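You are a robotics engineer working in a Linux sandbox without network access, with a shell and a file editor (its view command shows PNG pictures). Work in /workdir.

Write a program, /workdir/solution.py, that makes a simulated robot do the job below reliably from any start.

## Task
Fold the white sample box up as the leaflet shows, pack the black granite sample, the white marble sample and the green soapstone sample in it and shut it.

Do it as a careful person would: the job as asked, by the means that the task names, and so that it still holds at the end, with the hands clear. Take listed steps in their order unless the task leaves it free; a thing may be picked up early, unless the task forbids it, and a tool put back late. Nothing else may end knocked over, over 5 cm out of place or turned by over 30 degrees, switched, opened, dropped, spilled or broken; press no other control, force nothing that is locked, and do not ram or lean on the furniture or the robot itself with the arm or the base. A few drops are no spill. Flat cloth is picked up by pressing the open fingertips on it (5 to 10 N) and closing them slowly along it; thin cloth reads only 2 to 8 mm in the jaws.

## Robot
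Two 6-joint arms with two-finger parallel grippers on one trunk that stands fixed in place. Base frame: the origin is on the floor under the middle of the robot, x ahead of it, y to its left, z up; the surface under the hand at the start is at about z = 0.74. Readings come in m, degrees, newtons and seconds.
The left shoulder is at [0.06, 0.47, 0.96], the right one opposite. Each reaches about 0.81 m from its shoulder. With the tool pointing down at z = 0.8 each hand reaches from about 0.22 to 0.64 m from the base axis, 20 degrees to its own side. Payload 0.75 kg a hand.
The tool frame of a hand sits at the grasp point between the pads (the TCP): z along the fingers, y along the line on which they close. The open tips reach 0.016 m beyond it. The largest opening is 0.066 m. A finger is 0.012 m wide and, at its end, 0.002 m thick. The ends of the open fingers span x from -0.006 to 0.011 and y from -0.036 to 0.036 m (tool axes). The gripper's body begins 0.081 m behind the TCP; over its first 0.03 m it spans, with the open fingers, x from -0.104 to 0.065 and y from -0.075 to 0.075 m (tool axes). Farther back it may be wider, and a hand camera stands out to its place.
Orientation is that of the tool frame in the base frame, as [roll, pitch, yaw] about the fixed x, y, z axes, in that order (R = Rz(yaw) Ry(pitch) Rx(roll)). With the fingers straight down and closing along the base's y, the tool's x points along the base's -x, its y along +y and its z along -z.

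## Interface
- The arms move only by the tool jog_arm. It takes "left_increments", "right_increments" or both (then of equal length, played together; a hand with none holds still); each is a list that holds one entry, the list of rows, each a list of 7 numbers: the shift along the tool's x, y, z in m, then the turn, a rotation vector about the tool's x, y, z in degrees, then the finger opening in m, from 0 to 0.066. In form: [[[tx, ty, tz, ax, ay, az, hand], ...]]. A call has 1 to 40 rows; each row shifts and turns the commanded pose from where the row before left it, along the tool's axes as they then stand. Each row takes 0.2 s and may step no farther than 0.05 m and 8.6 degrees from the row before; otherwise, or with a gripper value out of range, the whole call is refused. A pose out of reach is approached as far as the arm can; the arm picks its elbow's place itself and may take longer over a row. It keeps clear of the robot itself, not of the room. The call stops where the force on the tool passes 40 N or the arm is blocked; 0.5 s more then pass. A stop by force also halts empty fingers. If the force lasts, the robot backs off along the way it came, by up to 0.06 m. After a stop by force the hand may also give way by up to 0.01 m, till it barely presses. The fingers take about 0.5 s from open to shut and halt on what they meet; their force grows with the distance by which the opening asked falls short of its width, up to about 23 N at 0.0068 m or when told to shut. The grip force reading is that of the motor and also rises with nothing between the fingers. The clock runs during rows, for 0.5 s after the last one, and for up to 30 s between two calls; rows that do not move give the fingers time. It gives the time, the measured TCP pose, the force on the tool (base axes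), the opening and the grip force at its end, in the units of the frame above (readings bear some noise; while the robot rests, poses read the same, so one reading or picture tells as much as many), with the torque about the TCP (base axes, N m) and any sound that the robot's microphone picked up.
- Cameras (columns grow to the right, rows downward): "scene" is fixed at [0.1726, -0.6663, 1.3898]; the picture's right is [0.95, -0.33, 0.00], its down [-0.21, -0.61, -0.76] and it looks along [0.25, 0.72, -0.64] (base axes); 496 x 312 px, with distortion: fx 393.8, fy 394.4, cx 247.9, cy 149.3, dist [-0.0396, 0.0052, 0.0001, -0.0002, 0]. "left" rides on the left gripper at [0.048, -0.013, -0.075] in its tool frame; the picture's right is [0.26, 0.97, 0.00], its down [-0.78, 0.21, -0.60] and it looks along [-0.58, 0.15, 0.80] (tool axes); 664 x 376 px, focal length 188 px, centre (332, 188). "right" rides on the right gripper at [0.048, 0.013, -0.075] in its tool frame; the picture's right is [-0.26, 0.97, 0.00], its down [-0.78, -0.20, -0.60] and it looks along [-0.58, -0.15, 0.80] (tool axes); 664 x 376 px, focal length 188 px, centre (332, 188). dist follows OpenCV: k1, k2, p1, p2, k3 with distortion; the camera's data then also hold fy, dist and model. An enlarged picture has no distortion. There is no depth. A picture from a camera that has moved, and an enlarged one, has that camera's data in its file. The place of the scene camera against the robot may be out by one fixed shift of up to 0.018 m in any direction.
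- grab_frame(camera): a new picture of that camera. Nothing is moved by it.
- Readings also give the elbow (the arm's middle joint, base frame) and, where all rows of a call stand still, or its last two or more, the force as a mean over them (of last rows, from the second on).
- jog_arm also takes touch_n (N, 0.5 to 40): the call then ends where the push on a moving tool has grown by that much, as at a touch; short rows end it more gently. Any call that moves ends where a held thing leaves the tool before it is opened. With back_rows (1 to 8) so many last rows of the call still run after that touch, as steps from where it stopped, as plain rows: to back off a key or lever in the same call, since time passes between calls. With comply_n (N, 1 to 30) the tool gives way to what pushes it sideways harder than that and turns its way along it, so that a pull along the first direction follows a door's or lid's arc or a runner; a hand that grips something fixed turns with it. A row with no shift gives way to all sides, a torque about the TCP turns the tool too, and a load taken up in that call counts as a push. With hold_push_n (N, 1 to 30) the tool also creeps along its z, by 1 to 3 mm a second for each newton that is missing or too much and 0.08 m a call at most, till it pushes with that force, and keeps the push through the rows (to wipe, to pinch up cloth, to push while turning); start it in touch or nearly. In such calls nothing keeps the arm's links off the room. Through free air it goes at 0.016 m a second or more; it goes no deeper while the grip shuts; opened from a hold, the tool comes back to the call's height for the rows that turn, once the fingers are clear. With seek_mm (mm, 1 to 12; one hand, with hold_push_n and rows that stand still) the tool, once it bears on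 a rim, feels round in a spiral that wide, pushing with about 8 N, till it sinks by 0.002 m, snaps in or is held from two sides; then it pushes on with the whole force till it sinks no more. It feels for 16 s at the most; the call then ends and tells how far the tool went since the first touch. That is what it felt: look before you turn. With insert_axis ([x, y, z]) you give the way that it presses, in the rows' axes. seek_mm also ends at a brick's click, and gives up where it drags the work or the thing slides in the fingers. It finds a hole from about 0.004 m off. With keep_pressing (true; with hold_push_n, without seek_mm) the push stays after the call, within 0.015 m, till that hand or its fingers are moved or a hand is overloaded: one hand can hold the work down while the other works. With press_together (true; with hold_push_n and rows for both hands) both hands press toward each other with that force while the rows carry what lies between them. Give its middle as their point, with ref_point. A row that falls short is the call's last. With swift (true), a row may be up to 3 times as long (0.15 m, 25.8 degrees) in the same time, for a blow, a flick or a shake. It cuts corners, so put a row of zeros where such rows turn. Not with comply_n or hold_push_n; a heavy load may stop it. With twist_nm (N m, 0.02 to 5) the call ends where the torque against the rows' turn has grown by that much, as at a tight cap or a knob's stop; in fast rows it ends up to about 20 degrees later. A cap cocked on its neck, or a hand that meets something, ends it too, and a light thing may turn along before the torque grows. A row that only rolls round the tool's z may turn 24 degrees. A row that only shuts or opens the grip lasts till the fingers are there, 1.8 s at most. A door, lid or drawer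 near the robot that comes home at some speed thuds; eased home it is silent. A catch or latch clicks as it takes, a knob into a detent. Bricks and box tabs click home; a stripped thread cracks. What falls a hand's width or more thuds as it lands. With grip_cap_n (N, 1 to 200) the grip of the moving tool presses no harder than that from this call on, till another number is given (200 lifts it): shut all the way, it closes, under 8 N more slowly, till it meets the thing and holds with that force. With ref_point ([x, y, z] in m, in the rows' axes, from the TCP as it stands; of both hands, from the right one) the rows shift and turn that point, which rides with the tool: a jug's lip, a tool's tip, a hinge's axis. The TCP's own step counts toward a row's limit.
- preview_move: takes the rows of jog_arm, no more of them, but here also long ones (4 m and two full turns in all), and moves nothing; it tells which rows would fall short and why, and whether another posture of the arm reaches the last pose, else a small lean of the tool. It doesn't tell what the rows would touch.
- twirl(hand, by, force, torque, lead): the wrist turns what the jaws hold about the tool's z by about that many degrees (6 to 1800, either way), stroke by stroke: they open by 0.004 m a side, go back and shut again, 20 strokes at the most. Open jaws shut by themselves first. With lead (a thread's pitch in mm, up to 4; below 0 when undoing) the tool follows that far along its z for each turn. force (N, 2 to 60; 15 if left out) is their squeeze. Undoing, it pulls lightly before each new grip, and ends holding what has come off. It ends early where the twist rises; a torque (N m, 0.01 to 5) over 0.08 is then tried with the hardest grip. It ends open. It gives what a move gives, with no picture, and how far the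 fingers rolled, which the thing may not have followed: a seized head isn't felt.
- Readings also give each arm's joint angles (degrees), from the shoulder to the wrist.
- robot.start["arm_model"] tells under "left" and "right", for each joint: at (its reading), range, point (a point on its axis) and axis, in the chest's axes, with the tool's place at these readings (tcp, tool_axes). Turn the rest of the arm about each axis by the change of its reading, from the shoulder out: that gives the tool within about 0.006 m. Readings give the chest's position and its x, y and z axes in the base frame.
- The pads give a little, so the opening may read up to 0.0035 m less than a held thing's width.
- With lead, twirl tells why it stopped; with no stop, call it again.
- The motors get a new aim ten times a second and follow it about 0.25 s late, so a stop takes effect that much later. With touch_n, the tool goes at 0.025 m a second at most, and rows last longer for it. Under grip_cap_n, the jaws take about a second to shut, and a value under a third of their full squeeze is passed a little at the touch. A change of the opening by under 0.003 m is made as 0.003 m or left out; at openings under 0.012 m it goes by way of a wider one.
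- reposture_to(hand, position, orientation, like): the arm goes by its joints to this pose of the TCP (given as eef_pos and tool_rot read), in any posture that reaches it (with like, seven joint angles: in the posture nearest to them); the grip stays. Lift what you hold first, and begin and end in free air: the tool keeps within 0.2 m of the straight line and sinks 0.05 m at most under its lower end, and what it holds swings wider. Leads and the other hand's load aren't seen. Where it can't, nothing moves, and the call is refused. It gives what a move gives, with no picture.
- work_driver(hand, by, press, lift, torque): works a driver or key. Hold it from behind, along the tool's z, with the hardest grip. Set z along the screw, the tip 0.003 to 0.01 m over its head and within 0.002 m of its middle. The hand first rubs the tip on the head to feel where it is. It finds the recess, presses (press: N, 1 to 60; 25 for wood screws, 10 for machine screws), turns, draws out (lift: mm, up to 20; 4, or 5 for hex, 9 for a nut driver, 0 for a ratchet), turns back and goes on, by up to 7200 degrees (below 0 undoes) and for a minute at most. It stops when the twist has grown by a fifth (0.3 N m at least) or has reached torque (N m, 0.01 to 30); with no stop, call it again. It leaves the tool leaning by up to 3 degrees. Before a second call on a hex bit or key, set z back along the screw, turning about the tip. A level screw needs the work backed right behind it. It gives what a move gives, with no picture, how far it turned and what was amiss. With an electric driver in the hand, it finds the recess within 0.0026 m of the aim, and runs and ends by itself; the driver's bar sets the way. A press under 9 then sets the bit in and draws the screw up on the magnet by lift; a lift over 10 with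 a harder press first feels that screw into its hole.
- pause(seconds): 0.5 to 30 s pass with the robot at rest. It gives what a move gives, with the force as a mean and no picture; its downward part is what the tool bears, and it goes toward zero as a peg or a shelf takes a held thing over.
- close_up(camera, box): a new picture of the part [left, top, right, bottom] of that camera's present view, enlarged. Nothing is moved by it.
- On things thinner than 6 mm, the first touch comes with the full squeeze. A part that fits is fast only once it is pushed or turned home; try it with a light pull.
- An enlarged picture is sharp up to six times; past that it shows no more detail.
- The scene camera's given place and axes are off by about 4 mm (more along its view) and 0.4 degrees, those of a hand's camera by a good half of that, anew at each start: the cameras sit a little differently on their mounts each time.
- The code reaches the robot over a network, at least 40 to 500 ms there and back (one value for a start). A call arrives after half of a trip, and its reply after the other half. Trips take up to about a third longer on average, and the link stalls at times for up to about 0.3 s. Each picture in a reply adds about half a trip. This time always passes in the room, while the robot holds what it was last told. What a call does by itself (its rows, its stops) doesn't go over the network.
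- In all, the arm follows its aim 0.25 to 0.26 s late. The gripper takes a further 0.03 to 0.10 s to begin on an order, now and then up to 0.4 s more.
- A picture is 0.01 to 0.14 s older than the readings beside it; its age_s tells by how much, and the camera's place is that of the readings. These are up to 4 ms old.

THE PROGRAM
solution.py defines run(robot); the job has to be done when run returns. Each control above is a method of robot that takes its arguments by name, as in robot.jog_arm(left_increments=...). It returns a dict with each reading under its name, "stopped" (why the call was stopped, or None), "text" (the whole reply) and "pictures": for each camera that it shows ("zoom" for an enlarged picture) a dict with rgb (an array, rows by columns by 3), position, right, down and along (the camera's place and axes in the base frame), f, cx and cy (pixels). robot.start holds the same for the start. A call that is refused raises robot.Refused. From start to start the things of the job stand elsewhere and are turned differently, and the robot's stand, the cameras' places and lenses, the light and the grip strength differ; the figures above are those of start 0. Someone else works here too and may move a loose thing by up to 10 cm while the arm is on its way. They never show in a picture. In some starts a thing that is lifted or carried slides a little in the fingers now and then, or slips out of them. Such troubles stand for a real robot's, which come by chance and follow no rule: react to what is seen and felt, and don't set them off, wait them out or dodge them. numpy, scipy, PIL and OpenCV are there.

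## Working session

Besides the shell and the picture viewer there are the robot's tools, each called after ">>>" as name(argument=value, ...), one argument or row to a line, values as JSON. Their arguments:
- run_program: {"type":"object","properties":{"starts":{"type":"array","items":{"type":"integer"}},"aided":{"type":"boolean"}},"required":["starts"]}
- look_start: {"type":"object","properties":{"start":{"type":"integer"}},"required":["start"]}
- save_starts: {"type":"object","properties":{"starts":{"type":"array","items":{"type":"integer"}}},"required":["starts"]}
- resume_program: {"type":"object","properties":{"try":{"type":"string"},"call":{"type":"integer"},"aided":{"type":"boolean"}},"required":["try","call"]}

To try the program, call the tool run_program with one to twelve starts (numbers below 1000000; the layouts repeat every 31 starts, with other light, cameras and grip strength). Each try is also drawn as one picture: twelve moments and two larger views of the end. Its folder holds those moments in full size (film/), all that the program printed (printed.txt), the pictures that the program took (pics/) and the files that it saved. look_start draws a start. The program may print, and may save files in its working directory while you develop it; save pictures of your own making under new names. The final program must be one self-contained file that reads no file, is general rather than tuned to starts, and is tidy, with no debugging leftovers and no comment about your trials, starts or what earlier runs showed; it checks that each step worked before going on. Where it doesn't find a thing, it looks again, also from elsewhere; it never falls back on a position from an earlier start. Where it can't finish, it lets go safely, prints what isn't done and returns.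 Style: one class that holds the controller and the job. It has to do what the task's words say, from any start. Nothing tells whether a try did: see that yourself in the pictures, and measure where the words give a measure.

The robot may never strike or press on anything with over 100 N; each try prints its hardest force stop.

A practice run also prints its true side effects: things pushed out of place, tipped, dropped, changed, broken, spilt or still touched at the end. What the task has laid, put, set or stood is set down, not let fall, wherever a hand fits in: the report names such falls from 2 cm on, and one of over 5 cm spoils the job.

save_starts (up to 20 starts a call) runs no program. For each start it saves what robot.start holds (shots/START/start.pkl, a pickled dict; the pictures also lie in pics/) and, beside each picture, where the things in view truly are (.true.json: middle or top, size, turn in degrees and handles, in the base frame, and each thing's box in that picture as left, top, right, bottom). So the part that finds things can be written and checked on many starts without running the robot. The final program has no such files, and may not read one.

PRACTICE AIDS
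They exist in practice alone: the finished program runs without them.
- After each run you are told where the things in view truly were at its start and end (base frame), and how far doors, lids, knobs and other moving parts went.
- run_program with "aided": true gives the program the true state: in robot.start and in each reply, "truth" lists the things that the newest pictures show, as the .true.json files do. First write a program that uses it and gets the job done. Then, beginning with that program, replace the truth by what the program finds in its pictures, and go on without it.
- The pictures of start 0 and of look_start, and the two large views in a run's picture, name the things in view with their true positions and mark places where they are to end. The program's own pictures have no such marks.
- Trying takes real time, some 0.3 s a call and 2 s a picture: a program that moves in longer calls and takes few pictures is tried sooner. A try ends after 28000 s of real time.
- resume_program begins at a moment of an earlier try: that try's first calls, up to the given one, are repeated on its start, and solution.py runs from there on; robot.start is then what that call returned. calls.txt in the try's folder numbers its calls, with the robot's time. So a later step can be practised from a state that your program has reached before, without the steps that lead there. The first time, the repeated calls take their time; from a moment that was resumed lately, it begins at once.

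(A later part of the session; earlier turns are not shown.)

```bash
cd /workdir && cat src/40_fold.py
```

```text
    # ---------------------------------------------------------------- strokes: one hand folds, the other holds

    def crease(self, name, folds=None):
        """A frame in a panel, on its crease: x toward the free edge, z off the inner face."""
        _, pivot, axis = PANELS[name][:3]
        axis = np.r_[axis, 0.0]
        return self.panel_poses(folds)[name] @ frame(np.c_[np.cross(EZ, axis), -axis, EZ],
                                                     np.r_[np.array(pivot) * MM, CARD / 2])

    def reach(self, hand, ways):
        """The room that the arm's joints and the fixed things leave for each of many ways."""
        q, room = self.readings_for(hand, ways)
        room = 0.2 * (room.min(-1) - 2 * DEG) - (np.abs(np.diff(q, axis=-2)).max((-2, -1)) > 90 * DEG)
        alive = room > -8 * MM
        room[alive] = np.minimum(room[alive], self.open_room(ways[alive]).min(-1))
        return room

    def among_card(self, room, stroke, far=()):
        """Lowers the room of each of a stroke's ways to what the card, the stones and some far points leave."""
        for k, (poses, gap, folds) in enumerate(zip(np.swapaxes(stroke["ways"], 0, 1), stroke["gaps"], stroke["folds"])):
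            self.narrow(room, poses, gap, self.card_points(folds, stroke["touched"]), 2.5 * MM)
            self.narrow(room, poses, gap, self.card_points(folds), 2.5 * MM, 0.07)
            self.narrow(room, poses, gap, far if k < stroke.get("held", 0) else (), 15 * MM)
        return room

    def rate(self, hand, stroke):
        """The clearance of each of a stroke's ways for this hand."""
        return self.among_card(self.reach(hand, stroke["ways"]), stroke, self.others(hand) if stroke.get("held") else ())

    def prospects(self, stroke, shifts, also_here=False):
        """How well a stroke could be made after each of many shifts of the blank: from 0 (not at all) to 1."""
        stones, self.stones = self.stones, {name: self.stones[name] for name in self.packed}
        clear = self.among_card(np.minimum(self.table_room(stroke["ways"]).min(1), AMPLE), stroke)
        self.stones = stones
        keep = np.flatnonzero(clear > 0)
        keep = keep[np.argsort(stroke["cost"][keep] - clear[keep])[:400]]
        ways = stroke["ways"][keep][:, np.linspace(stroke.get("fixed", 0), len(stroke["gaps"]) - 1, 5).round().astype(int)]
        ways, cost, worth = ways.astype("f4"), stroke["cost"][keep] - stroke["cost"].min(), np.zeros(len(shifts))
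        for hand in stroke.get("hands", HANDS):
            most = clear[keep]
            if "fixed" in stroke or also_here:
                most = np.minimum(most, self.reach(hand, stroke["ways"][keep, :stroke.get("fixed")]))
            for part in np.array_split(np.arange(len(shifts)), 1 + len(shifts) // 40):
                room = np.minimum(self.reach(hand, shifts[part, None, None].astype("f4") @ ways), most)
                value = (room > 0) * np.clip(0.6 + (room - 0.5 * cost) / (2.5 * AMPLE), 0.3, 1)
                worth[part] = np.maximum(worth[part], value.max(1, initial=0))
        return worth

    def supposing(self, folds, build, *arguments):
        """A stroke as it would be with some folds at other angles."""
        state = self.state.copy()
        self.state[[FOLD_AT + NAMES.index(name) for name in folds]] = np.array(list(folds.values())) * DEG
        stroke, self.state = build(*arguments), state
        return dict(stroke, folds=[{**folds, **own} for own in stroke["folds"]])

    def station(self, strokes, refused=()):
        """Slides the blank to where the first of these strokes, and as many of the others as may be, are easy.

        refused are places that have proved to be too cramped.
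        """
        here = self.state[BOX_AT:BOX_AT + 3]
        facing = np.pi * np.round(here[2] / np.pi)
        grid = np.stack(np.meshgrid(np.arange(0.32, 0.49, 0.02), np.arange(-0.05, 0.21, 0.05),
                                    facing + np.arange(-35, 36, 7) * DEG, indexing="ij"), -1)
        places = np.vstack([grid.reshape(-1, 3), here])
        shifts = np.array([frame(turn(EZ * yaw), (x, y, TABLE)) for x, y, yaw in places]) @ np.linalg.inv(self.box())
        poses = self.panel_poses()
        card = np.vstack([carry(poses[name], self.skin[name][::2]) for name in NAMES])
        card = card @ shifts[:, :3, :3].transpose(0, 2, 1) + shifts[:, None, :3, 3]
        grips = [self.prospects(self.clamp_stroke(name), shifts, True) for name in self.handles()]
        carried = np.max(grips + [np.zeros(len(shifts))], 0) > 0.5
        merit = np.where(carried, -0.2, -1.2) - np.linalg.norm((places - here) * (1, 1, 0.25), axis=1) * np.where(carried, 1, 8)
        merit[-1] = 0
        for place in refused:
            merit -= 9 * (np.abs(places - place) < (0.025, 0.04, 8 * DEG)).all(1)
        merit -= 9 * (self.leaflet_distance(card).min(1) < 15 * MM) + 9 * (places[:, 0] < min(self.first_x, 0.38) - 0.01)
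        for name in self.stones.keys() - self.packed.keys():
            apart = (np.abs(carry(np.linalg.inv(self.stones[name]), card)[..., :2]) - STONE[:2] / 2).max(2).min(1)
            merit -= 0.5 * np.clip(1 - apart / 0.03, 0, 2)
        for k, stroke in enumerate(strokes):
            worth = self.prospects(stroke, shifts)
            spread = uniform_filter(worth[:-1].reshape(grid.shape[:-1]), (3, 1, 3), mode="nearest").ravel()
            merit += np.r_[(worth[:-1] + 2 * spread) / 3, worth[-1]] - 5 * (worth == 0) * (k == 0)
            log("   worth here %.2f, best %.2f" % (worth[-1], worth.max()))
        best = merit.argmax()
        log("  station", here / (MM, MM, DEG), places[best] / (MM, MM, DEG), "%.2f %.2f" % (merit[-1], merit[best]))
        if merit[best] < -4:
            raise Trouble("there is no place on the table where the hands can work on the box")
        if best < len(places) - 1 and carried[best]:
            self.slide(self.handles()[np.argmax([grip[best] for grip in grips])], places[best])
        elif best < len(places) - 1:
            self.drag(places[best])

    def handles(self):
        """The walls by which the box can be taken."""
        return [name for name in ("sideL", "sideR") if self.fold(name) > 55] + ["front"] * bool(self.fold("front") > 80)

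    def slide(self, name, place):
        """Takes the box by a wall and slides it to a new place."""
        there = frame(turn(EZ * place[2]), (*place[:2], TABLE))

        def build():
            stroke, here = self.clamp_stroke(name), self.box()
            low = np.linalg.inv(here) @ stroke["ways"][:, -1]
            onward = [between(here, there, share) @ low for share in (0.25, 0.5, 0.75, 1)]
            return dict(stroke, ways=np.concatenate([stroke["ways"], np.stack(onward + [raised(onward[-1], 0.06)], 1)], 1))

        self.let_go()
        hand, poses, stroke = self.set_up(build, settled=True)
        if self.room(OTHER[hand], self.tool(OTHER[hand])[None], OPEN, (), self.card_points_at(there), reach=False)[0] < 0.03:
            self.park(OTHER[hand])
        self.move(hand, poses[1:3], 0.012, free=True)
        self.move(hand, [poses[2]] * 4, gap=np.linspace(0.7 * stroke["gaps"][0], 0, 4))
        self.move(hand, poses[3:7], 0.012)
        self.set_gap(hand, 0.8 * stroke["gaps"][0])
        self.move(hand, poses[7], 0.015)
        self.state[BOX_AT:BOX_AT + 3] = place
        self.take_contents_along()
        self.doubt_box(4 * MM, 2 * DEG)
        self.survey(hand, {name: max(self.fold(name), 85)}, moved=True)

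    def card_points_at(self, there):
        """Points on the standing panels, as the box is now and on its way to another place."""
        here = self.box()
        return np.vstack([carry(between(here, there, share) @ np.linalg.inv(here), self.card_points()[::3]) for share in (0, 0.5, 1)])

    def choose(self, stroke):
        """The best hand and way for a stroke, the pose in which the other hand holds the card down, and the clearance."""
        ranked = []
        for hand in stroke.get("hands", HANDS):
            room = self.rate(hand, stroke)
            merit = np.minimum(room, AMPLE) - stroke["cost"] - 0.02 * (room < 0)
            merit -= 0.3 * MM * np.abs(self.readings_for(hand, stroke["ways"][:, 0])[0][:, 5] - self.goal[hand][5])
            ranked += [(merit[k], room[k], hand, k) for k in np.argsort(-merit)[:20:4]]
        ranked.sort(reverse=True)
        if not stroke.get("holds") or ranked[0][1] < -8 * MM:
            return ranked[0][2], ranked[0][3], None, ranked[0][1]
        axes = self.attitudes(48, 12)
        poses = np.concatenate([self.poses_at(self.spot(*(point + (3,))[:3]), axes) for point in stroke["holds"]])
        under = ("front", "top", "inner") * (len(stroke["holds"][0]) > 2)
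        near = np.vstack([self.card_points(folds, under) for folds in stroke["folds"][::(len(stroke["folds"]) - 1) // 2]])
        options, best = {}, None
        for merit, room, hand, k in ranked:
            if best is not None and merit + AMPLE < best[0] + 1.5 * MM:
                break
            holder = OTHER[hand]
            if holder not in options:
                holds = poses if self.holding is None or self.holding[0] != holder else np.r_[[self.holding[1]], poses]
                cost = 4 * MM * (1 + holds[:, 2, 2])
                cost += 0.4 * MM * np.abs(self.readings_for(holder, holds)[0][:, 5] - self.goal[holder][5])
                cost[:len(holds) - len(poses)] = -2 * MM
                free = self.room(holder, holds, 0.0, near)
                keep = np.argsort(cost - np.minimum(free, AMPLE))[:max(1, (free > -2 * MM).sum())]
                options[holder] = holds[keep], cost[keep], free[keep]
            holds, cost, free = options[holder]
            swept = np.vstack([self.arm_points(hand, pose, gap) for pose, gap in zip(stroke["ways"][k], stroke["gaps"])])
            swept = swept[np.unique(np.round(swept / 0.012), axis=0, return_index=True)[1]]
            for part in np.array_split(np.arange(len(holds)), 1 + len(holds) // 150):
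                clear = np.minimum(free[part], self.room(holder, holds[part], 0.0, (), swept, reach=False))
                total = merit + np.minimum(clear, AMPLE) - cost[part] - 0.02 * (clear < 0)
                if best is None or total.max() > best[0]:
                    best = total.max(), hand, k, holds[part][total.argmax()], min(room, clear[total.argmax()])
                if clear.max() >= min(AMPLE, free[part].min()):
                    break
        return best[1:]

    def drag(self, place):
        """Draws the flat blank toward a new place, with one hand pressing on its base and one on its lid."""
        self.let_go()
        x, y, yaw = place + np.clip((place - self.state[BOX_AT:BOX_AT + 3]) / 2, -DRAG_LEAD, DRAG_LEAD)
        here, there = self.box(), frame(turn(EZ * yaw), (x, y, TABLE))
        axes, near, paths, swept = self.attitudes(48, 12), self.card_points(), {}, ()
        lid_hand = "left" if here[1, 1] > 0 else "right"
        for hand, point in ((OTHER[lid_hand], (0, -25, 3)), (lid_hand, (0, 185, 3))):
            ways = np.stack([between(here, there, share) @ np.linalg.inv(here) @ self.poses_at(self.spot(*point), axes)
                             for share in np.linspace(0, 1, 4)], 1)
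            room = np.min([self.room(hand, ways[:, 0], 0.0, near, swept)] + [self.room(hand, ways[:, k], 0.0) for k in (1, 2, 3)], 0)
            q = self.readings_for(hand, ways)[0]
            cost = 4 * MM * (1 + ways[:, 0, 2, 2]) + 0.4 * MM * np.abs(q[:, 0, 5] - self.goal[hand][5])
            k = np.argmax(np.minimum(room, AMPLE) - cost - (np.ptp(q[..., 5], axis=1) > np.pi))
            if room[k] < 0:
                raise Trouble("the hands cannot reach to slide the blank")
            paths[hand], swept = ways[k], self.arm_points(hand, ways[k, 0], 0.0)
        for hand, path in paths.items():
            self.make_way(hand, raised(path[0], 15 * MM), 0.0)
            self.travel(hand, raised(path[0], 15 * MM), 0.0)
        pushes = {hand: 4 * unit(path[-1, :3, 3] - path[0, :3, 3]) - 14 * EZ for hand, path in paths.items()}
        self.move_both({h: [raised(p[0], 2 * MM), p[0]] for h, p in paths.items()}, 0.005,
                       pushes=dict.fromkeys(HANDS, [0 * EZ, -14 * EZ]))
        length = max(np.linalg.norm(path[-1, :3, 3] - path[0, :3, 3]) for path in paths.values())
        shares = np.linspace(0, 1, 3 + int(length / 0.008))[1:]
        self.move_both({h: [between(here, there, share) @ np.linalg.inv(here) @ p[0] for share in shares]
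                        for h, p in paths.items()}, 1.0, pushes=pushes)
        self.move_both({h: [p[-1], raised(p[-1], 0.04)] for h, p in paths.items()}, 0.012)
        self.state[BOX_AT:BOX_AT + 3] = x, y, yaw
        self.doubt_box(30 * MM, 10 * DEG)
        self.survey(OTHER[lid_hand], moved=True)

    def let_go(self):
        """Lifts the hand that holds the card down."""
        if self.holding is not None:
            (hand, pose), self.holding = self.holding, None
            if self.grips(hand):
                self.move(hand, [raised(pose, 3 * MM)] * 2)
                self.set_gap(hand, 0.05)
            self.move(hand, [pose, raised(pose, 0.06)], 0.015)

    def park(self, hand):
        """Takes a hand out of the way, to its own side."""
        if self.holding is not None and self.holding[0] == hand:
            self.let_go()
        self.travel(hand, frame(DOWN, (0.33, -0.33 * MIRROR[hand], 0.97)))

    def make_way(self, hand, pose, gap):
        """Parks the other hand if it is where this one has to go."""
        poses = np.reshape([pose, raised(pose, 0.06)], (-1, 4, 4))
        if self.room(hand, poses, gap, (), self.others(hand), reach=False).min() < 0:
            self.park(OTHER[hand])

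    def set_up(self, build, settled=False, stone=None):
        """Places both hands for a stroke and looks from there. Returns the hand, its poses and the stroke.

        settled forbids to move the box for it; stone is one that the look has to show where it is thought to be.
        """
        refused, doubts = [], 0
        for _ in range(8):
            stroke = build()
            hand, k, hold, room = self.choose(stroke)
            log("  choose", hand, stroke["tags"][k], "room %.1f" % (room / MM), hold is not None and carry(np.linalg.inv(self.box()) @ hold, TIP) / MM, hold is not None and self.box()[:3, :3].T @ hold[:3, 2] * 10)
            least = -(2 + len(refused) + 3 * (settled or "held" in stroke)) * MM
            if room < least:
                if settled or "held" in stroke:
                    break
                refused.append(self.state[BOX_AT:BOX_AT + 3].copy())
                self.station([stroke], refused)
                continue
            holder, first, gap = OTHER[hand], stroke["ways"][k, 0], stroke["gaps"][0]
            if hold is None and "held" not in stroke:
                self.let_go()
                self.make_way(hand, stroke["ways"][k], gap)
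            elif hold is not None and not (self.holding and np.allclose(hold, self.holding[1])):
< truncated lines 243-348 >
...shes.append(normal * push - share * HOOK_PUSH * unit(axial + out) - np.interp(rise, (140, 172), (0, 7)) * out)
            rises.append(rise)
        start = tips[0] + 6 * MM * out
        tips = np.array([start + 0.035 * EZ, start + 4 * MM * EZ, start - 2 * MM * out, *tips,
                         tips[-1] + max(0.03, TABLE + 0.075 - tips[-1][2]) * EZ - 8 * MM * normal])
        rises = np.array(rises[:1] * 3 + rises + rises[-1:])
        gaps = np.interp(rises, (60, 125, 170), (HOOK_GAP, 0.032, 0.02))
        ways, cost, tags = [], [], []
        for along, lean, flip, late in itertools.product(alongs, range(-45, 46, 9), (1, -1), (0, -15, 15)):
            rolls = HOOK_ROLL + late * np.clip((rises - 90) / 30, 0, 1)
            ways.append(self.straddle(flat, carry(np.linalg.inv(flat), tips) + along * MM * EY, rolls, lean, flip, gaps / 2))
            cost.append((0.06 * abs(lean) + 0.02 * abs(along - alongs[0]) + 0.05 * abs(late)) * MM)
            tags.append((along, lean, flip, late))
        return dict(ways=np.array(ways), cost=np.array(cost), gaps=gaps, pushes=pushes, holds=self.holds_for(name),
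                    folds=schedule[:1] * 3 + schedule + [{key: 0.55 * angle for key, angle in schedule[-1].items()}],
                    touched=(name,), out=out, tags=tags)

    def edge_height(self, name, folds=None):
        return carry(self.crease(name, folds), (WIDTH[name], 0, -CARD / 2))[2] - TABLE

    @staticmethod
    def sweep(first, last, step=15):
        return np.linspace(first, last, 2 + int(abs(last - first) / step))

    @staticmethod
    def holds_for(name):
        """Where one hand may hold the card down while the other folds this panel."""
        end = 1 if name[-1] == "R" else -1
        if name == "inner":
            return [(x, y) for x in (0, 40, -40) for y in (-5, 20)]
        if name == "flap":
            return [(x, y) for x in (0, 40, -40, 70, -70) for y in (135, 165, 195)]
        return [(end * x, y) for x in (10, -25) for y in ((-40, 0, 40) if "side" in name else (135, 165, 200))]

    def lift_stroke(self, name):
        """The stroke that folds a panel whose edge is off the table."""
        now = {panel: self.fold(panel) for panel in (name, "front", "top")}
        if name == "inner":
            bent = now["top"] + now["inner"]
            keys = [(angle, bent + (max(bent, 24) - bent) * min(1, (angle - now["front"]) / 20))
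                    for angle in np.linspace(now["front"], 96, 8)]
            schedule = [dict(front=angle, top=bent / 2, inner=bent / 2) for angle, bent in keys]
            return self.hook_stroke(name, schedule, (0, 22, -22))
        schedule = [{name: angle} for angle in self.sweep(now[name], OVERBEND[KIND[name]])]
        for folds in schedule if "side" in name else ():
            folds.update(dict.fromkeys(("front ear" + name[-1], "back ear" + name[-1]),
                                       np.interp(folds[name], (138, 160), (0, -78))))
        return self.hook_stroke(name, schedule, ALONG[name])

    def hook(self, name):
        """Folds a panel by its raised edge, well past the angle at which it is to rest."""
        hand, poses, stroke = self.set_up(lambda: self.lift_stroke(name))
        at = TIP + EY * np.sign(poses[0, :3, 1] @ stroke["out"]) * HOOK_GAP / 2
        rest = {"side": {name: 83, "front ear" + name[-1]: -30, "back ear" + name[-1]: -30},
                "inner": dict(front=45), "wing": {name: 93}, "flap": {name: 57}}[KIND[name]]
        with self.stroke_by(hand, rest):
            self.move(hand, poses[1], 0.01, free=True)
            self.move(hand, poses[[2, 3, 3]], 0.004, push=np.outer([0, 0.5, 1], -HOOK_PUSH * stroke["out"]), at=at)
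            self.sweep_through(hand, poses[4:-1], stroke["pushes"][1:], 0.005, stroke["gaps"][4:-1], at)
            self.move(hand, poses[-1], 0.012)

    def clamp_stroke(self, name, hands=HANDS):
        """The open fingers come down astride a wall; at a side they lean toward the lid if they can."""
        flat, lean_out = self.crease(name, {name: 0.0}), 25 * np.cos(self.fold(name) * DEG)
        points = (np.array([(lean_out, 0, 65), (lean_out, 0, 35), (0, 0, 7)]) - 3.3 * EX * (name == "front")) * MM
        tags = list(itertools.product((0, 20, -20, 40, -40), range(-45, 46, 9), (1, -1), (0, 5)))
        ways = [self.straddle(flat, points + along * MM * EY, np.full(3, roll), lean, flip, np.zeros(3))
                for along, lean, flip, roll in tags]
        ways = np.array(ways)
        leaning = ways[:, 0, :3, 2] @ self.box()[:3, 1]
        cost = (8 * np.abs(leaning + 0.45) * (name != "front") + np.abs(tags) @ (0.04, 0.03, 0, 0.4)) * MM
        return dict(ways=ways, cost=cost, gaps=[0.036 if self.packed else 0.06] * 3, folds=[{}] * 3, hands=hands, tags=tags,
                    touched=(name, "top", "inner") if name == "front" else (name,))

    def clamp(self, name, hands=HANDS):
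        """Squeezes a side upright and holds the box down by it."""
        hand, poses, _ = self.set_up(lambda: self.clamp_stroke(name, hands))
        self.move(hand, poses[1:], 0.012, free=True)
        self.move(hand, [poses[-1]] * 6, gap=np.linspace(0.05, 0, 6))
        hold = raised(poses[-1], -4 * MM)
        self.move(hand, [hold] * 2, push=np.outer([0.5, 1], -HOLD_DOWN * EZ))
        self.holding = hand, hold
        return hand

    def tuck_stroke(self, hand):
        """One finger of an open hand rolls the inner wall over and down, while the other comes down behind the front wall."""
        flat, top, inner = self.crease("front", dict(front=0.0)), self.fold("top"), self.fold("inner")
        keys = [(self.fold("front"), top, inner, 27, 2), (90, top, inner, 27, 5),
                (91, max(top, 30), max(inner, 28), 28, 9), (91, max(top, 58), max(inner, 30), 30, 9),
                (90, 82, 38, 33, 8), (89, 96, 52, 38, 6)]
        schedule = [dict(zip(("front", "top", "inner"), key)) for key in keys]
        panels = [np.linalg.inv(flat) @ self.crease("inner", folds) for folds in schedule]
        tips = [carry(panel, (key[3] * MM, 0, -CARD / 2)) for panel, key in zip(panels, keys)]
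        pushes = [key[4] * flat[:3, :3] @ panel[:3, 2] for panel, key in zip(panels, keys)]
        start = np.array([max(carry(panels[0], (WIDTH["inner"], 0, 0))[0], tips[0][0]) + 10 * MM, 0, tips[0][2]])
        tips = np.array([start + 0.035 * EZ, start, *tips, (-25 * MM, 0, 2 * MM)])
        rolls = np.array([-20.0] * 6 + [-15, -6, TUCK_ROLL])
        gaps = np.array([44] * 5 + [48, 48, 40, 36]) * MM
        held = carry(np.linalg.inv(flat), self.holding[1][:3, 3])[1] if self.holding else 0
        ways, cost, tags = [], [], []
        for along, lean, flip in itertools.product((0, 20, -20), range(-36, 37, 9), (1, -1)):
            axes = flat[:3, :3] @ Rotation.from_rotvec(np.outer(-rolls * DEG, EY)).as_matrix()
            axes = axes @ turn(EX * lean * DEG) @ np.c_[flip * EY, flip * EX, -EZ]
            corner = TIP + EX * 4.5 * MM * np.clip(-axes[0, 2, 0] * 8, -1, 1) - np.outer(flip * (gaps / 2 + 2 * MM), EY)
            ways.append(self.poses_at(carry(flat, tips + along * MM * EY), axes, corner))
            cost.append(0.1 * abs(lean) * MM + 0.05 * abs(along * MM - 0.35 * held))
            tags.append((along, lean, flip))
        return dict(ways=np.array(ways), cost=np.array(cost), gaps=gaps, pushes=pushes + [4 * flat[:3, 0] - 8 * EZ], tags=tags,
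                    folds=schedule[:1] * 2 + schedule + schedule[-1:], touched=("front", "top", "inner"),
                    hands=[hand], held=len(gaps))

    def tuck(self):
        """Rolls the inner wall over the front ears and squeezes it against the front wall."""
        holder = self.lid_hand()
        near, far = sorted(SIDES, key=lambda name: self.crease(name)[0, 3])
        self.station([self.tuck_stroke(OTHER[holder]), self.clamp_stroke(near, [holder]), self.clamp_stroke(far)])
        self.clamp(far)
        self.let_go()
        self.expect(far, 85, 3)
        self.clamp(near, [holder])
        self.expect(near, 90, 2)
        hand, poses, stroke = self.set_up(lambda: self.tuck_stroke(OTHER[holder]))
        self.move(hand, poses[1], 0.012, stroke["gaps"][1], free=True)
        squeeze = self.shifted(poses[-1], 0, -67 - carry(np.linalg.inv(self.box()) @ poses[-1], TIP)[1] / MM, 0)
        with self.stroke_by(hand, SPRUNG) as outcomes:
            self.sweep_through(hand, poses[2:], stroke["pushes"], 0.007, stroke["gaps"][2:])
            for share, gap in zip((0.25, 0.5, 0.75, 1, 1), (0.028, 0.02, 0.012, 0.004, 0)):
                with contextlib.suppress(Upset):
                    self.move(hand, [between(poses[-1], squeeze, share)] * 2, 0.003, gap, -3 * EZ)
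            if 6 * MM < self.opening(hand) < 14 * MM:
                outcomes.insert(0, TUCKED)
                self.seat(hand, raised(squeeze, 3 * MM))
            self.move(hand, [self.shifted(squeeze, 0, y, 8) for y in (2, 10, 20)], 0.01, gap=[0.02, 0.045, OPEN])
            self.move(hand, self.shifted(squeeze, 0, 20, 90), 0.015)
            self.let_go()

    def seat(self, hand, pose):
        """Grips the double wall and draws its inner layer down, so that the tabs find their slots."""
        for name, angle in dict(LOCKED, top=75, inner=103).items():
            self.expect(name, angle, 2)
        with contextlib.suppress(Upset):
            self.move(hand, [raised(pose, 2 * MM), raised(pose, 8 * MM)], 0.005, 0.016)
            self.set_gap(hand, 0.0, grip_cap_n=SEAT_GRIP)
            for force in (4, 10, 16):
                if self.clicks < 2 and self.force(hand)[2] < 26:
                    self.move(hand, [pose] * 2, 0.003, push=-force * EZ)
        self.set_gap(hand, 0.016, grip_cap_n=200)

    def lid_hand(self):
        """The hand on the side toward which the lid lies."""
        return "left" if self.box()[1, 1] > 0 else "right"

    def press_stroke(self, x):
        """The shut fingers come down on the crest of the front wall."""
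        low = self.poses_at(self.spot(x, -67, 48), self.attitudes(36, 12))
        cost = 8 * MM * (1 + low[:, 2, 2]) + 3 * MM * np.abs(low[:, :3, 1] @ self.box()[:3, 1])
        return dict(ways=np.stack([raised(low, 0.03), low], 1), cost=cost, gaps=[0.0] * 2, folds=[{}] * 2,
                    touched=("front", "top", "inner"), tags=low[:, :3, 2] @ self.box()[:3, :3] * 10)

    def reseat(self):
        """Takes the double wall anew, for when its tabs have come to stand beside their slots."""
        hand, poses, _ = self.set_up(lambda: self.clamp_stroke("front"))
        with self.stroke_by(hand, TUCKED, SPRUNG):
            self.move(hand, poses[1:], 0.012, free=True)
            self.seat(hand, poses[-1])
            self.move(hand, poses[::-1], 0.012, 0.04)

    def press_tabs(self, x):
        """Presses on the front wall, harder and harder, until both its tabs have clicked into their slots."""
        hand, poses, _ = self.set_up(lambda: self.press_stroke(x))
        with self.stroke_by(hand, TUCKED, SPRUNG):
            for force in (8, 16, 24, 30):
                if self.clicks < 2:
                    self.move(hand, [poses[1]] * 2, 0.005, push=-force * EZ)
            self.move(hand, poses[::-1], 0.01)

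    def touch(self, name, folds, point, axes):
        """Poses in which the shut fingers touch a panel's outer face with their tips by a point of its crease's frame.

        Also returns where on the panel they touch, in that frame.
        """
        rim = np.array([(4.5 + sx * np.interp(back, *np.array(FINGER).T[[0, 1]]),
                         sy * np.interp(back, *np.array(FINGER).T[[0, 2]]), 16 - back)
                        for back in range(0, 57, 2) for sx in (1, -1) for sy in (1, -1)]) * MM
        panel = self.crease(name, folds)
        poses = self.poses_at(carry(panel, np.insert(point, 2, -CARD / 2, -1)), axes)
        rim = rim @ axes.transpose(0, 2, 1) + poses[:, None, :3, 3]
        local = carry(np.linalg.inv(self.panel_poses(folds)[name]), rim)
        depth = np.where(self.outside_by(name, local[..., :2]) < 0, local[..., 2], -1)
        poses[:, :3, 3] -= depth.max(1).clip(0)[:, None] * panel[:3, 2]
        return poses, carry(np.linalg.inv(panel), rim[np.arange(len(rim)), depth.argmax(1)])

    def poke_stroke(self, name, schedule, points, axes):
        """A stroke in which the shut fingers push a panel through a schedule of folds."""
        ways = [self.touch(name, folds, point, axes)[0] for folds, point in zip(schedule, points)]
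        pushes = [self.crease(name, folds)[:3, 2] for folds in schedule]
        first, last = ways[0].copy(), ways[-1].copy()
        first[:, :3, 3] -= 6 * MM * pushes[0]
        last[:, :3, 3] -= 14 * MM * pushes[-1]
        ways = np.stack([raised(first, 0.04), first, *ways, last, raised(last, 0.05)], 1)
        return dict(ways=ways, gaps=[0.0] * ways.shape[1], pushes=pushes, touched=(name,),
                    folds=schedule[:1] * 2 + schedule + schedule[-1:] * 2, tags=(axes[:, :, 2] @ self.box()[:3, :3] * 10))

    def ear_stroke(self, name):
        """The tips push an ear round, at first low down and far out, where that tips its side the least."""
        end, wall, side = (1 if name[-1] == "R" else -1), (1 if name.startswith("back") else -1), "side" + name[-1]
        rest, axes = self.fold(side), self.attitudes(60, 12)
        first = min(self.fold(name), -42) if self.fold(name) < 0 else self.fold(name) - 8
        angles = self.sweep(first, OVERBEND[KIND[name]], 24)
        yielding = (rest,) * 4 if self.fold("top") > 60 else (86, 84, rest, rest - 8)
        schedule = [{name: first}] + [{name: angle, side: np.interp(angle, (0, 45, 90, 150), yielding)} for angle in angles]
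        points = [(np.interp(angle, (45, 90), (44, 38)) - 3 * wall, end * wall * np.interp(angle, (30, 75), (11, 5)))
                  for angle in np.r_[first, angles]]
        stroke = self.poke_stroke(name, schedule, np.array(points) * MM, axes)
        contact = self.touch(name, {name: 15, side: 86}, np.array(points[0]) * MM, axes)[1]
        tipping = (23.5 * MM - end * wall * contact[:, 1]) / contact[:, 0]
        stroke["tags"] = np.c_[stroke["tags"], 10 * tipping]
        stroke["pushes"] = stroke["pushes"] * np.interp(np.r_[first, angles], (140, 178), (1, 5))[:, None]
        return dict(stroke, cost=20 * MM * tipping.clip(0.3) + 6 * MM * (1 + axes[:, 2, 2]),
                    holds=[(end * x, wall * y) for x in (0, -35) for y in (-30, 0)])

    def poke(self, name):
        """Folds an ear in, well past the angle at which it is to rest."""
        hand, poses, stroke = self.set_up(lambda: self.ear_stroke(name))
        side = "side" + name[-1]
        with self.stroke_by(hand, {side: self.fold(side) - (15 if name in BACK_EARS else 5), name: 92 if name in BACK_EARS else 80}):
            self.move(hand, poses[1], 0.012, free=True)
            self.sweep_through(hand, poses[2:-2], stroke["pushes"], 0.008)
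            self.move(hand, poses[-2:], 0.012)
```

```bash
cd /workdir && sed -n 240,352p src/40_fold.py
```

```text
                self.let_go()
                self.make_way(hand, stroke["ways"][k], gap)
            elif hold is not None and not (self.holding and np.allclose(hold, self.holding[1])):
                self.let_go()
                self.make_way(holder, raised(hold, 15 * MM), 0.0)
                self.travel(holder, raised(hold, 15 * MM), 0.0)
                self.move(holder, [raised(hold, 2 * MM), hold], 0.005, push=[0 * EZ, -HOLD_DOWN * EZ])
                self.holding = holder, hold
            self.travel(hand, first, gap)
            self.doubt_box(2 * MM, 0.6 * DEG)
            view = self.take(hand)
            amiss = self.confirm(view)
            if (amiss is None or {*amiss} & {*stroke["touched"]}) and "held" not in stroke and doubts < 1 + (amiss is None):
                doubts += 1
                self.let_go()
                self.survey(hand, moved=amiss is None)
            elif stone and not self.spot_stone(view, stone, 0.03):
                self.find_stone(stone)
            else:
                stroke = build()
                if self.rate(hand, dict(stroke, ways=stroke["ways"][k:k + 1]))[0] > least - 3 * MM:
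                    return hand, stroke["ways"][k], stroke
        raise Trouble("the hands have no room to work on the box")

    @staticmethod
    def straddle(flat, points, rolls, leans, flip, offsets):
        """Poses of a hand that closes across a crease, with the lowest corner of one fingertip at these points.

        The hand rolls over the parent panel and leans along the crease (degrees); offsets lead outward from the
        middle of the hand to that fingertip.
        """
        rolls, leans = np.broadcast_arrays(rolls, leans)
        axes = Rotation.from_euler("xy", np.c_[leans, -rolls], degrees=True).as_matrix() @ np.c_[flip * EY, flip * EX, -EZ]
        corner = TIP + np.outer(4.5 * MM * np.clip(-axes[:, 2, 0] * 8, -1, 1), EX) + np.outer(flip * offsets, EY)
        return flat @ Job.poses_at(np.array(points), axes, corner)

    def pinch_stroke(self, name):
        """One fingertip stands on the parent panel, the other presses on the free edge, and the hand rolls over."""
        flat, width = self.crease(name, {name: 0.0}), WIDTH[name]
        inside = OPEN - 4.5 * MM - width
        rolls = np.r_[-4.2, -4.2, -2.8, 1, 5, 10, 15, 21, 27, [33] * (name == "inner")]
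        lever = inside * np.sin(rolls * DEG)
        gaps = inside * np.cos(rolls * DEG) + np.sqrt(width ** 2 - lever ** 2)
        angles = np.maximum(rolls + np.arcsin(lever / width) / DEG, 0)
        gaps[:3] = OPEN
        ways, cost, tags = [], [], []
        for along, lean, flip, upright in itertools.product(ALONG[name], range(-40, 41, 8), (1, -1), (0, 0.5)):
            points = np.tile([-inside, along * MM, CARD / 2], (len(rolls), 1))
            points[0, 2] += 0.025
            way = self.straddle(flat, points, rolls, lean * (1 - upright * rolls.clip(0) / rolls[-1]), flip, -gaps / 2)
            ways.append(np.r_[way, [raised(way[-1], 0.03)]])
            cost.append((0.08 * abs(lean) + 0.02 * abs(along - ALONG[name][0]) + 3 * upright) * MM)
            tags.append((along, lean, flip, upright))
        return dict(ways=np.array(ways), cost=np.array(cost), gaps=np.r_[gaps, OPEN], touched=(name,), tags=tags,
                    folds=[{name: angle} for angle in np.r_[angles, angles[-1] / 2]], out=flat[:3, 0], holds=self.holds_for(name))

    def pinch(self, name):
        """Gives a flat panel its first bend, so that its edge stays off the table."""
        hand, poses, stroke = self.set_up(lambda: self.pinch_stroke(name))
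        across, force = EY * np.sign(poses[0, :3, 1] @ stroke["out"]) * OPEN, PINCH_PUSH

        def press(path, step, share, gap=None, ramp=1.0):
            nonlocal force
            self.move(hand, path, step, gap, np.outer(ramp, -force * EZ - PINCH_BIAS * stroke["out"]),
                      at=TIP - (share - 0.5) * across)
            short = np.clip(PINCH_PUSH + 2 - self.force(hand)[2], -4, 10)
            force = min(force + 0.8 * short, 36)
            log("     roll %.1f grip %.1f force %.0f" % (np.arcsin(unit(across) @ self.tool(hand)[2, :3]) / DEG, self.reply[hand + "_grip_force"], force))
            return short

        self.move(hand, raised(poses[1], 6 * MM), 0.01, free=True)
        self.settle(hand, raised(poses[1], 6 * MM), 1.5 * MM)
        held = False
        with contextlib.suppress(Upset):
            if abs(press(poses[[1, 1, 1, 2]], 0.004, 0.65, ramp=[0.3, 0.7, 1, 1])) > 3:
                press(poses[[2, 2]], 0.004, 0.65)
            self.set_gap(hand, OPEN - 14 * MM, grip_cap_n=PINCH_GRIP)
            for part, step in ((poses[3:5], 0.0007), (poses[5:7], 0.0007), (poses[7:-1], 0.0009)):
                if self.grips(hand):
                    press(part, step, 0.95, self.opening(hand) - 10 * MM)
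            held = self.grips(hand)
        reached = self.true_chain(hand, self.goal[hand])[0]
        with contextlib.suppress(Upset):
            self.move(hand, [reached] * 3 + [raised(reached, 3 * MM)], 0.01, [self.opening(hand) - 3 * MM] * 2 + [OPEN] * 2,
                      np.outer([0.5, 0.2, 0, 0], -force * EZ * self.load[hand].any()))
        self.move(hand, raised(reached, 0.03), 0.012, OPEN, grip_cap_n=200)
        bent = dict(top=3, inner=7) if name == "inner" else {name: 14}
        if held and self.holding and self.load[OTHER[hand]].any():
            for panel, angle in bent.items():
                self.expect(panel, angle, 4)
        else:
            self.let_go()
            self.survey(hand, bent)

    def hook_stroke(self, name, schedule, alongs):
        """A stroke in which the inner face of an open finger takes a panel's free edge through a schedule of folds."""
        flat = self.crease(name, dict.fromkeys(NAMES, 0.0))
        out, side = flat[:3, 0], flat[:3, 1]
        first = np.clip(self.edge_height(name, schedule[0]) - 1 * MM, 3 * MM, HOOK_DEPTH)
        tips, pushes, rises = [], [], []
        for folds in schedule:
            panel = self.crease(name, folds)
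            axial, normal = panel[:3, 0], panel[:3, 2]
            rise = (np.arctan2(axial[2], axial @ out) / DEG + 90) % 360 - 90
            down = axial if rise > 90 + HOOK_ROLL else turn(side * -HOOK_ROLL * DEG) @ EZ
            tips.append(carry(panel, (WIDTH[name], 0, -CARD / 2)) - np.interp(rise, (45, 80), (first, HOOK_DEPTH)) * down)
            share = np.interp(rise, (45, 65), (1, 0))
            push = np.interp(rise, (45, 65, 120, 165), (5, 3, 3, 15 if "side" in name else 11))
            pushes.append(normal * push - share * HOOK_PUSH * unit(axial + out) - np.interp(rise, (140, 172), (0, 7)) * out)
            rises.append(rise)
        start = tips[0] + 6 * MM * out
        tips = np.array([start + 0.035 * EZ, start + 4 * MM * EZ, start - 2 * MM * out, *tips,
                         tips[-1] + max(0.03, TABLE + 0.075 - tips[-1][2]) * EZ - 8 * MM * normal])
```

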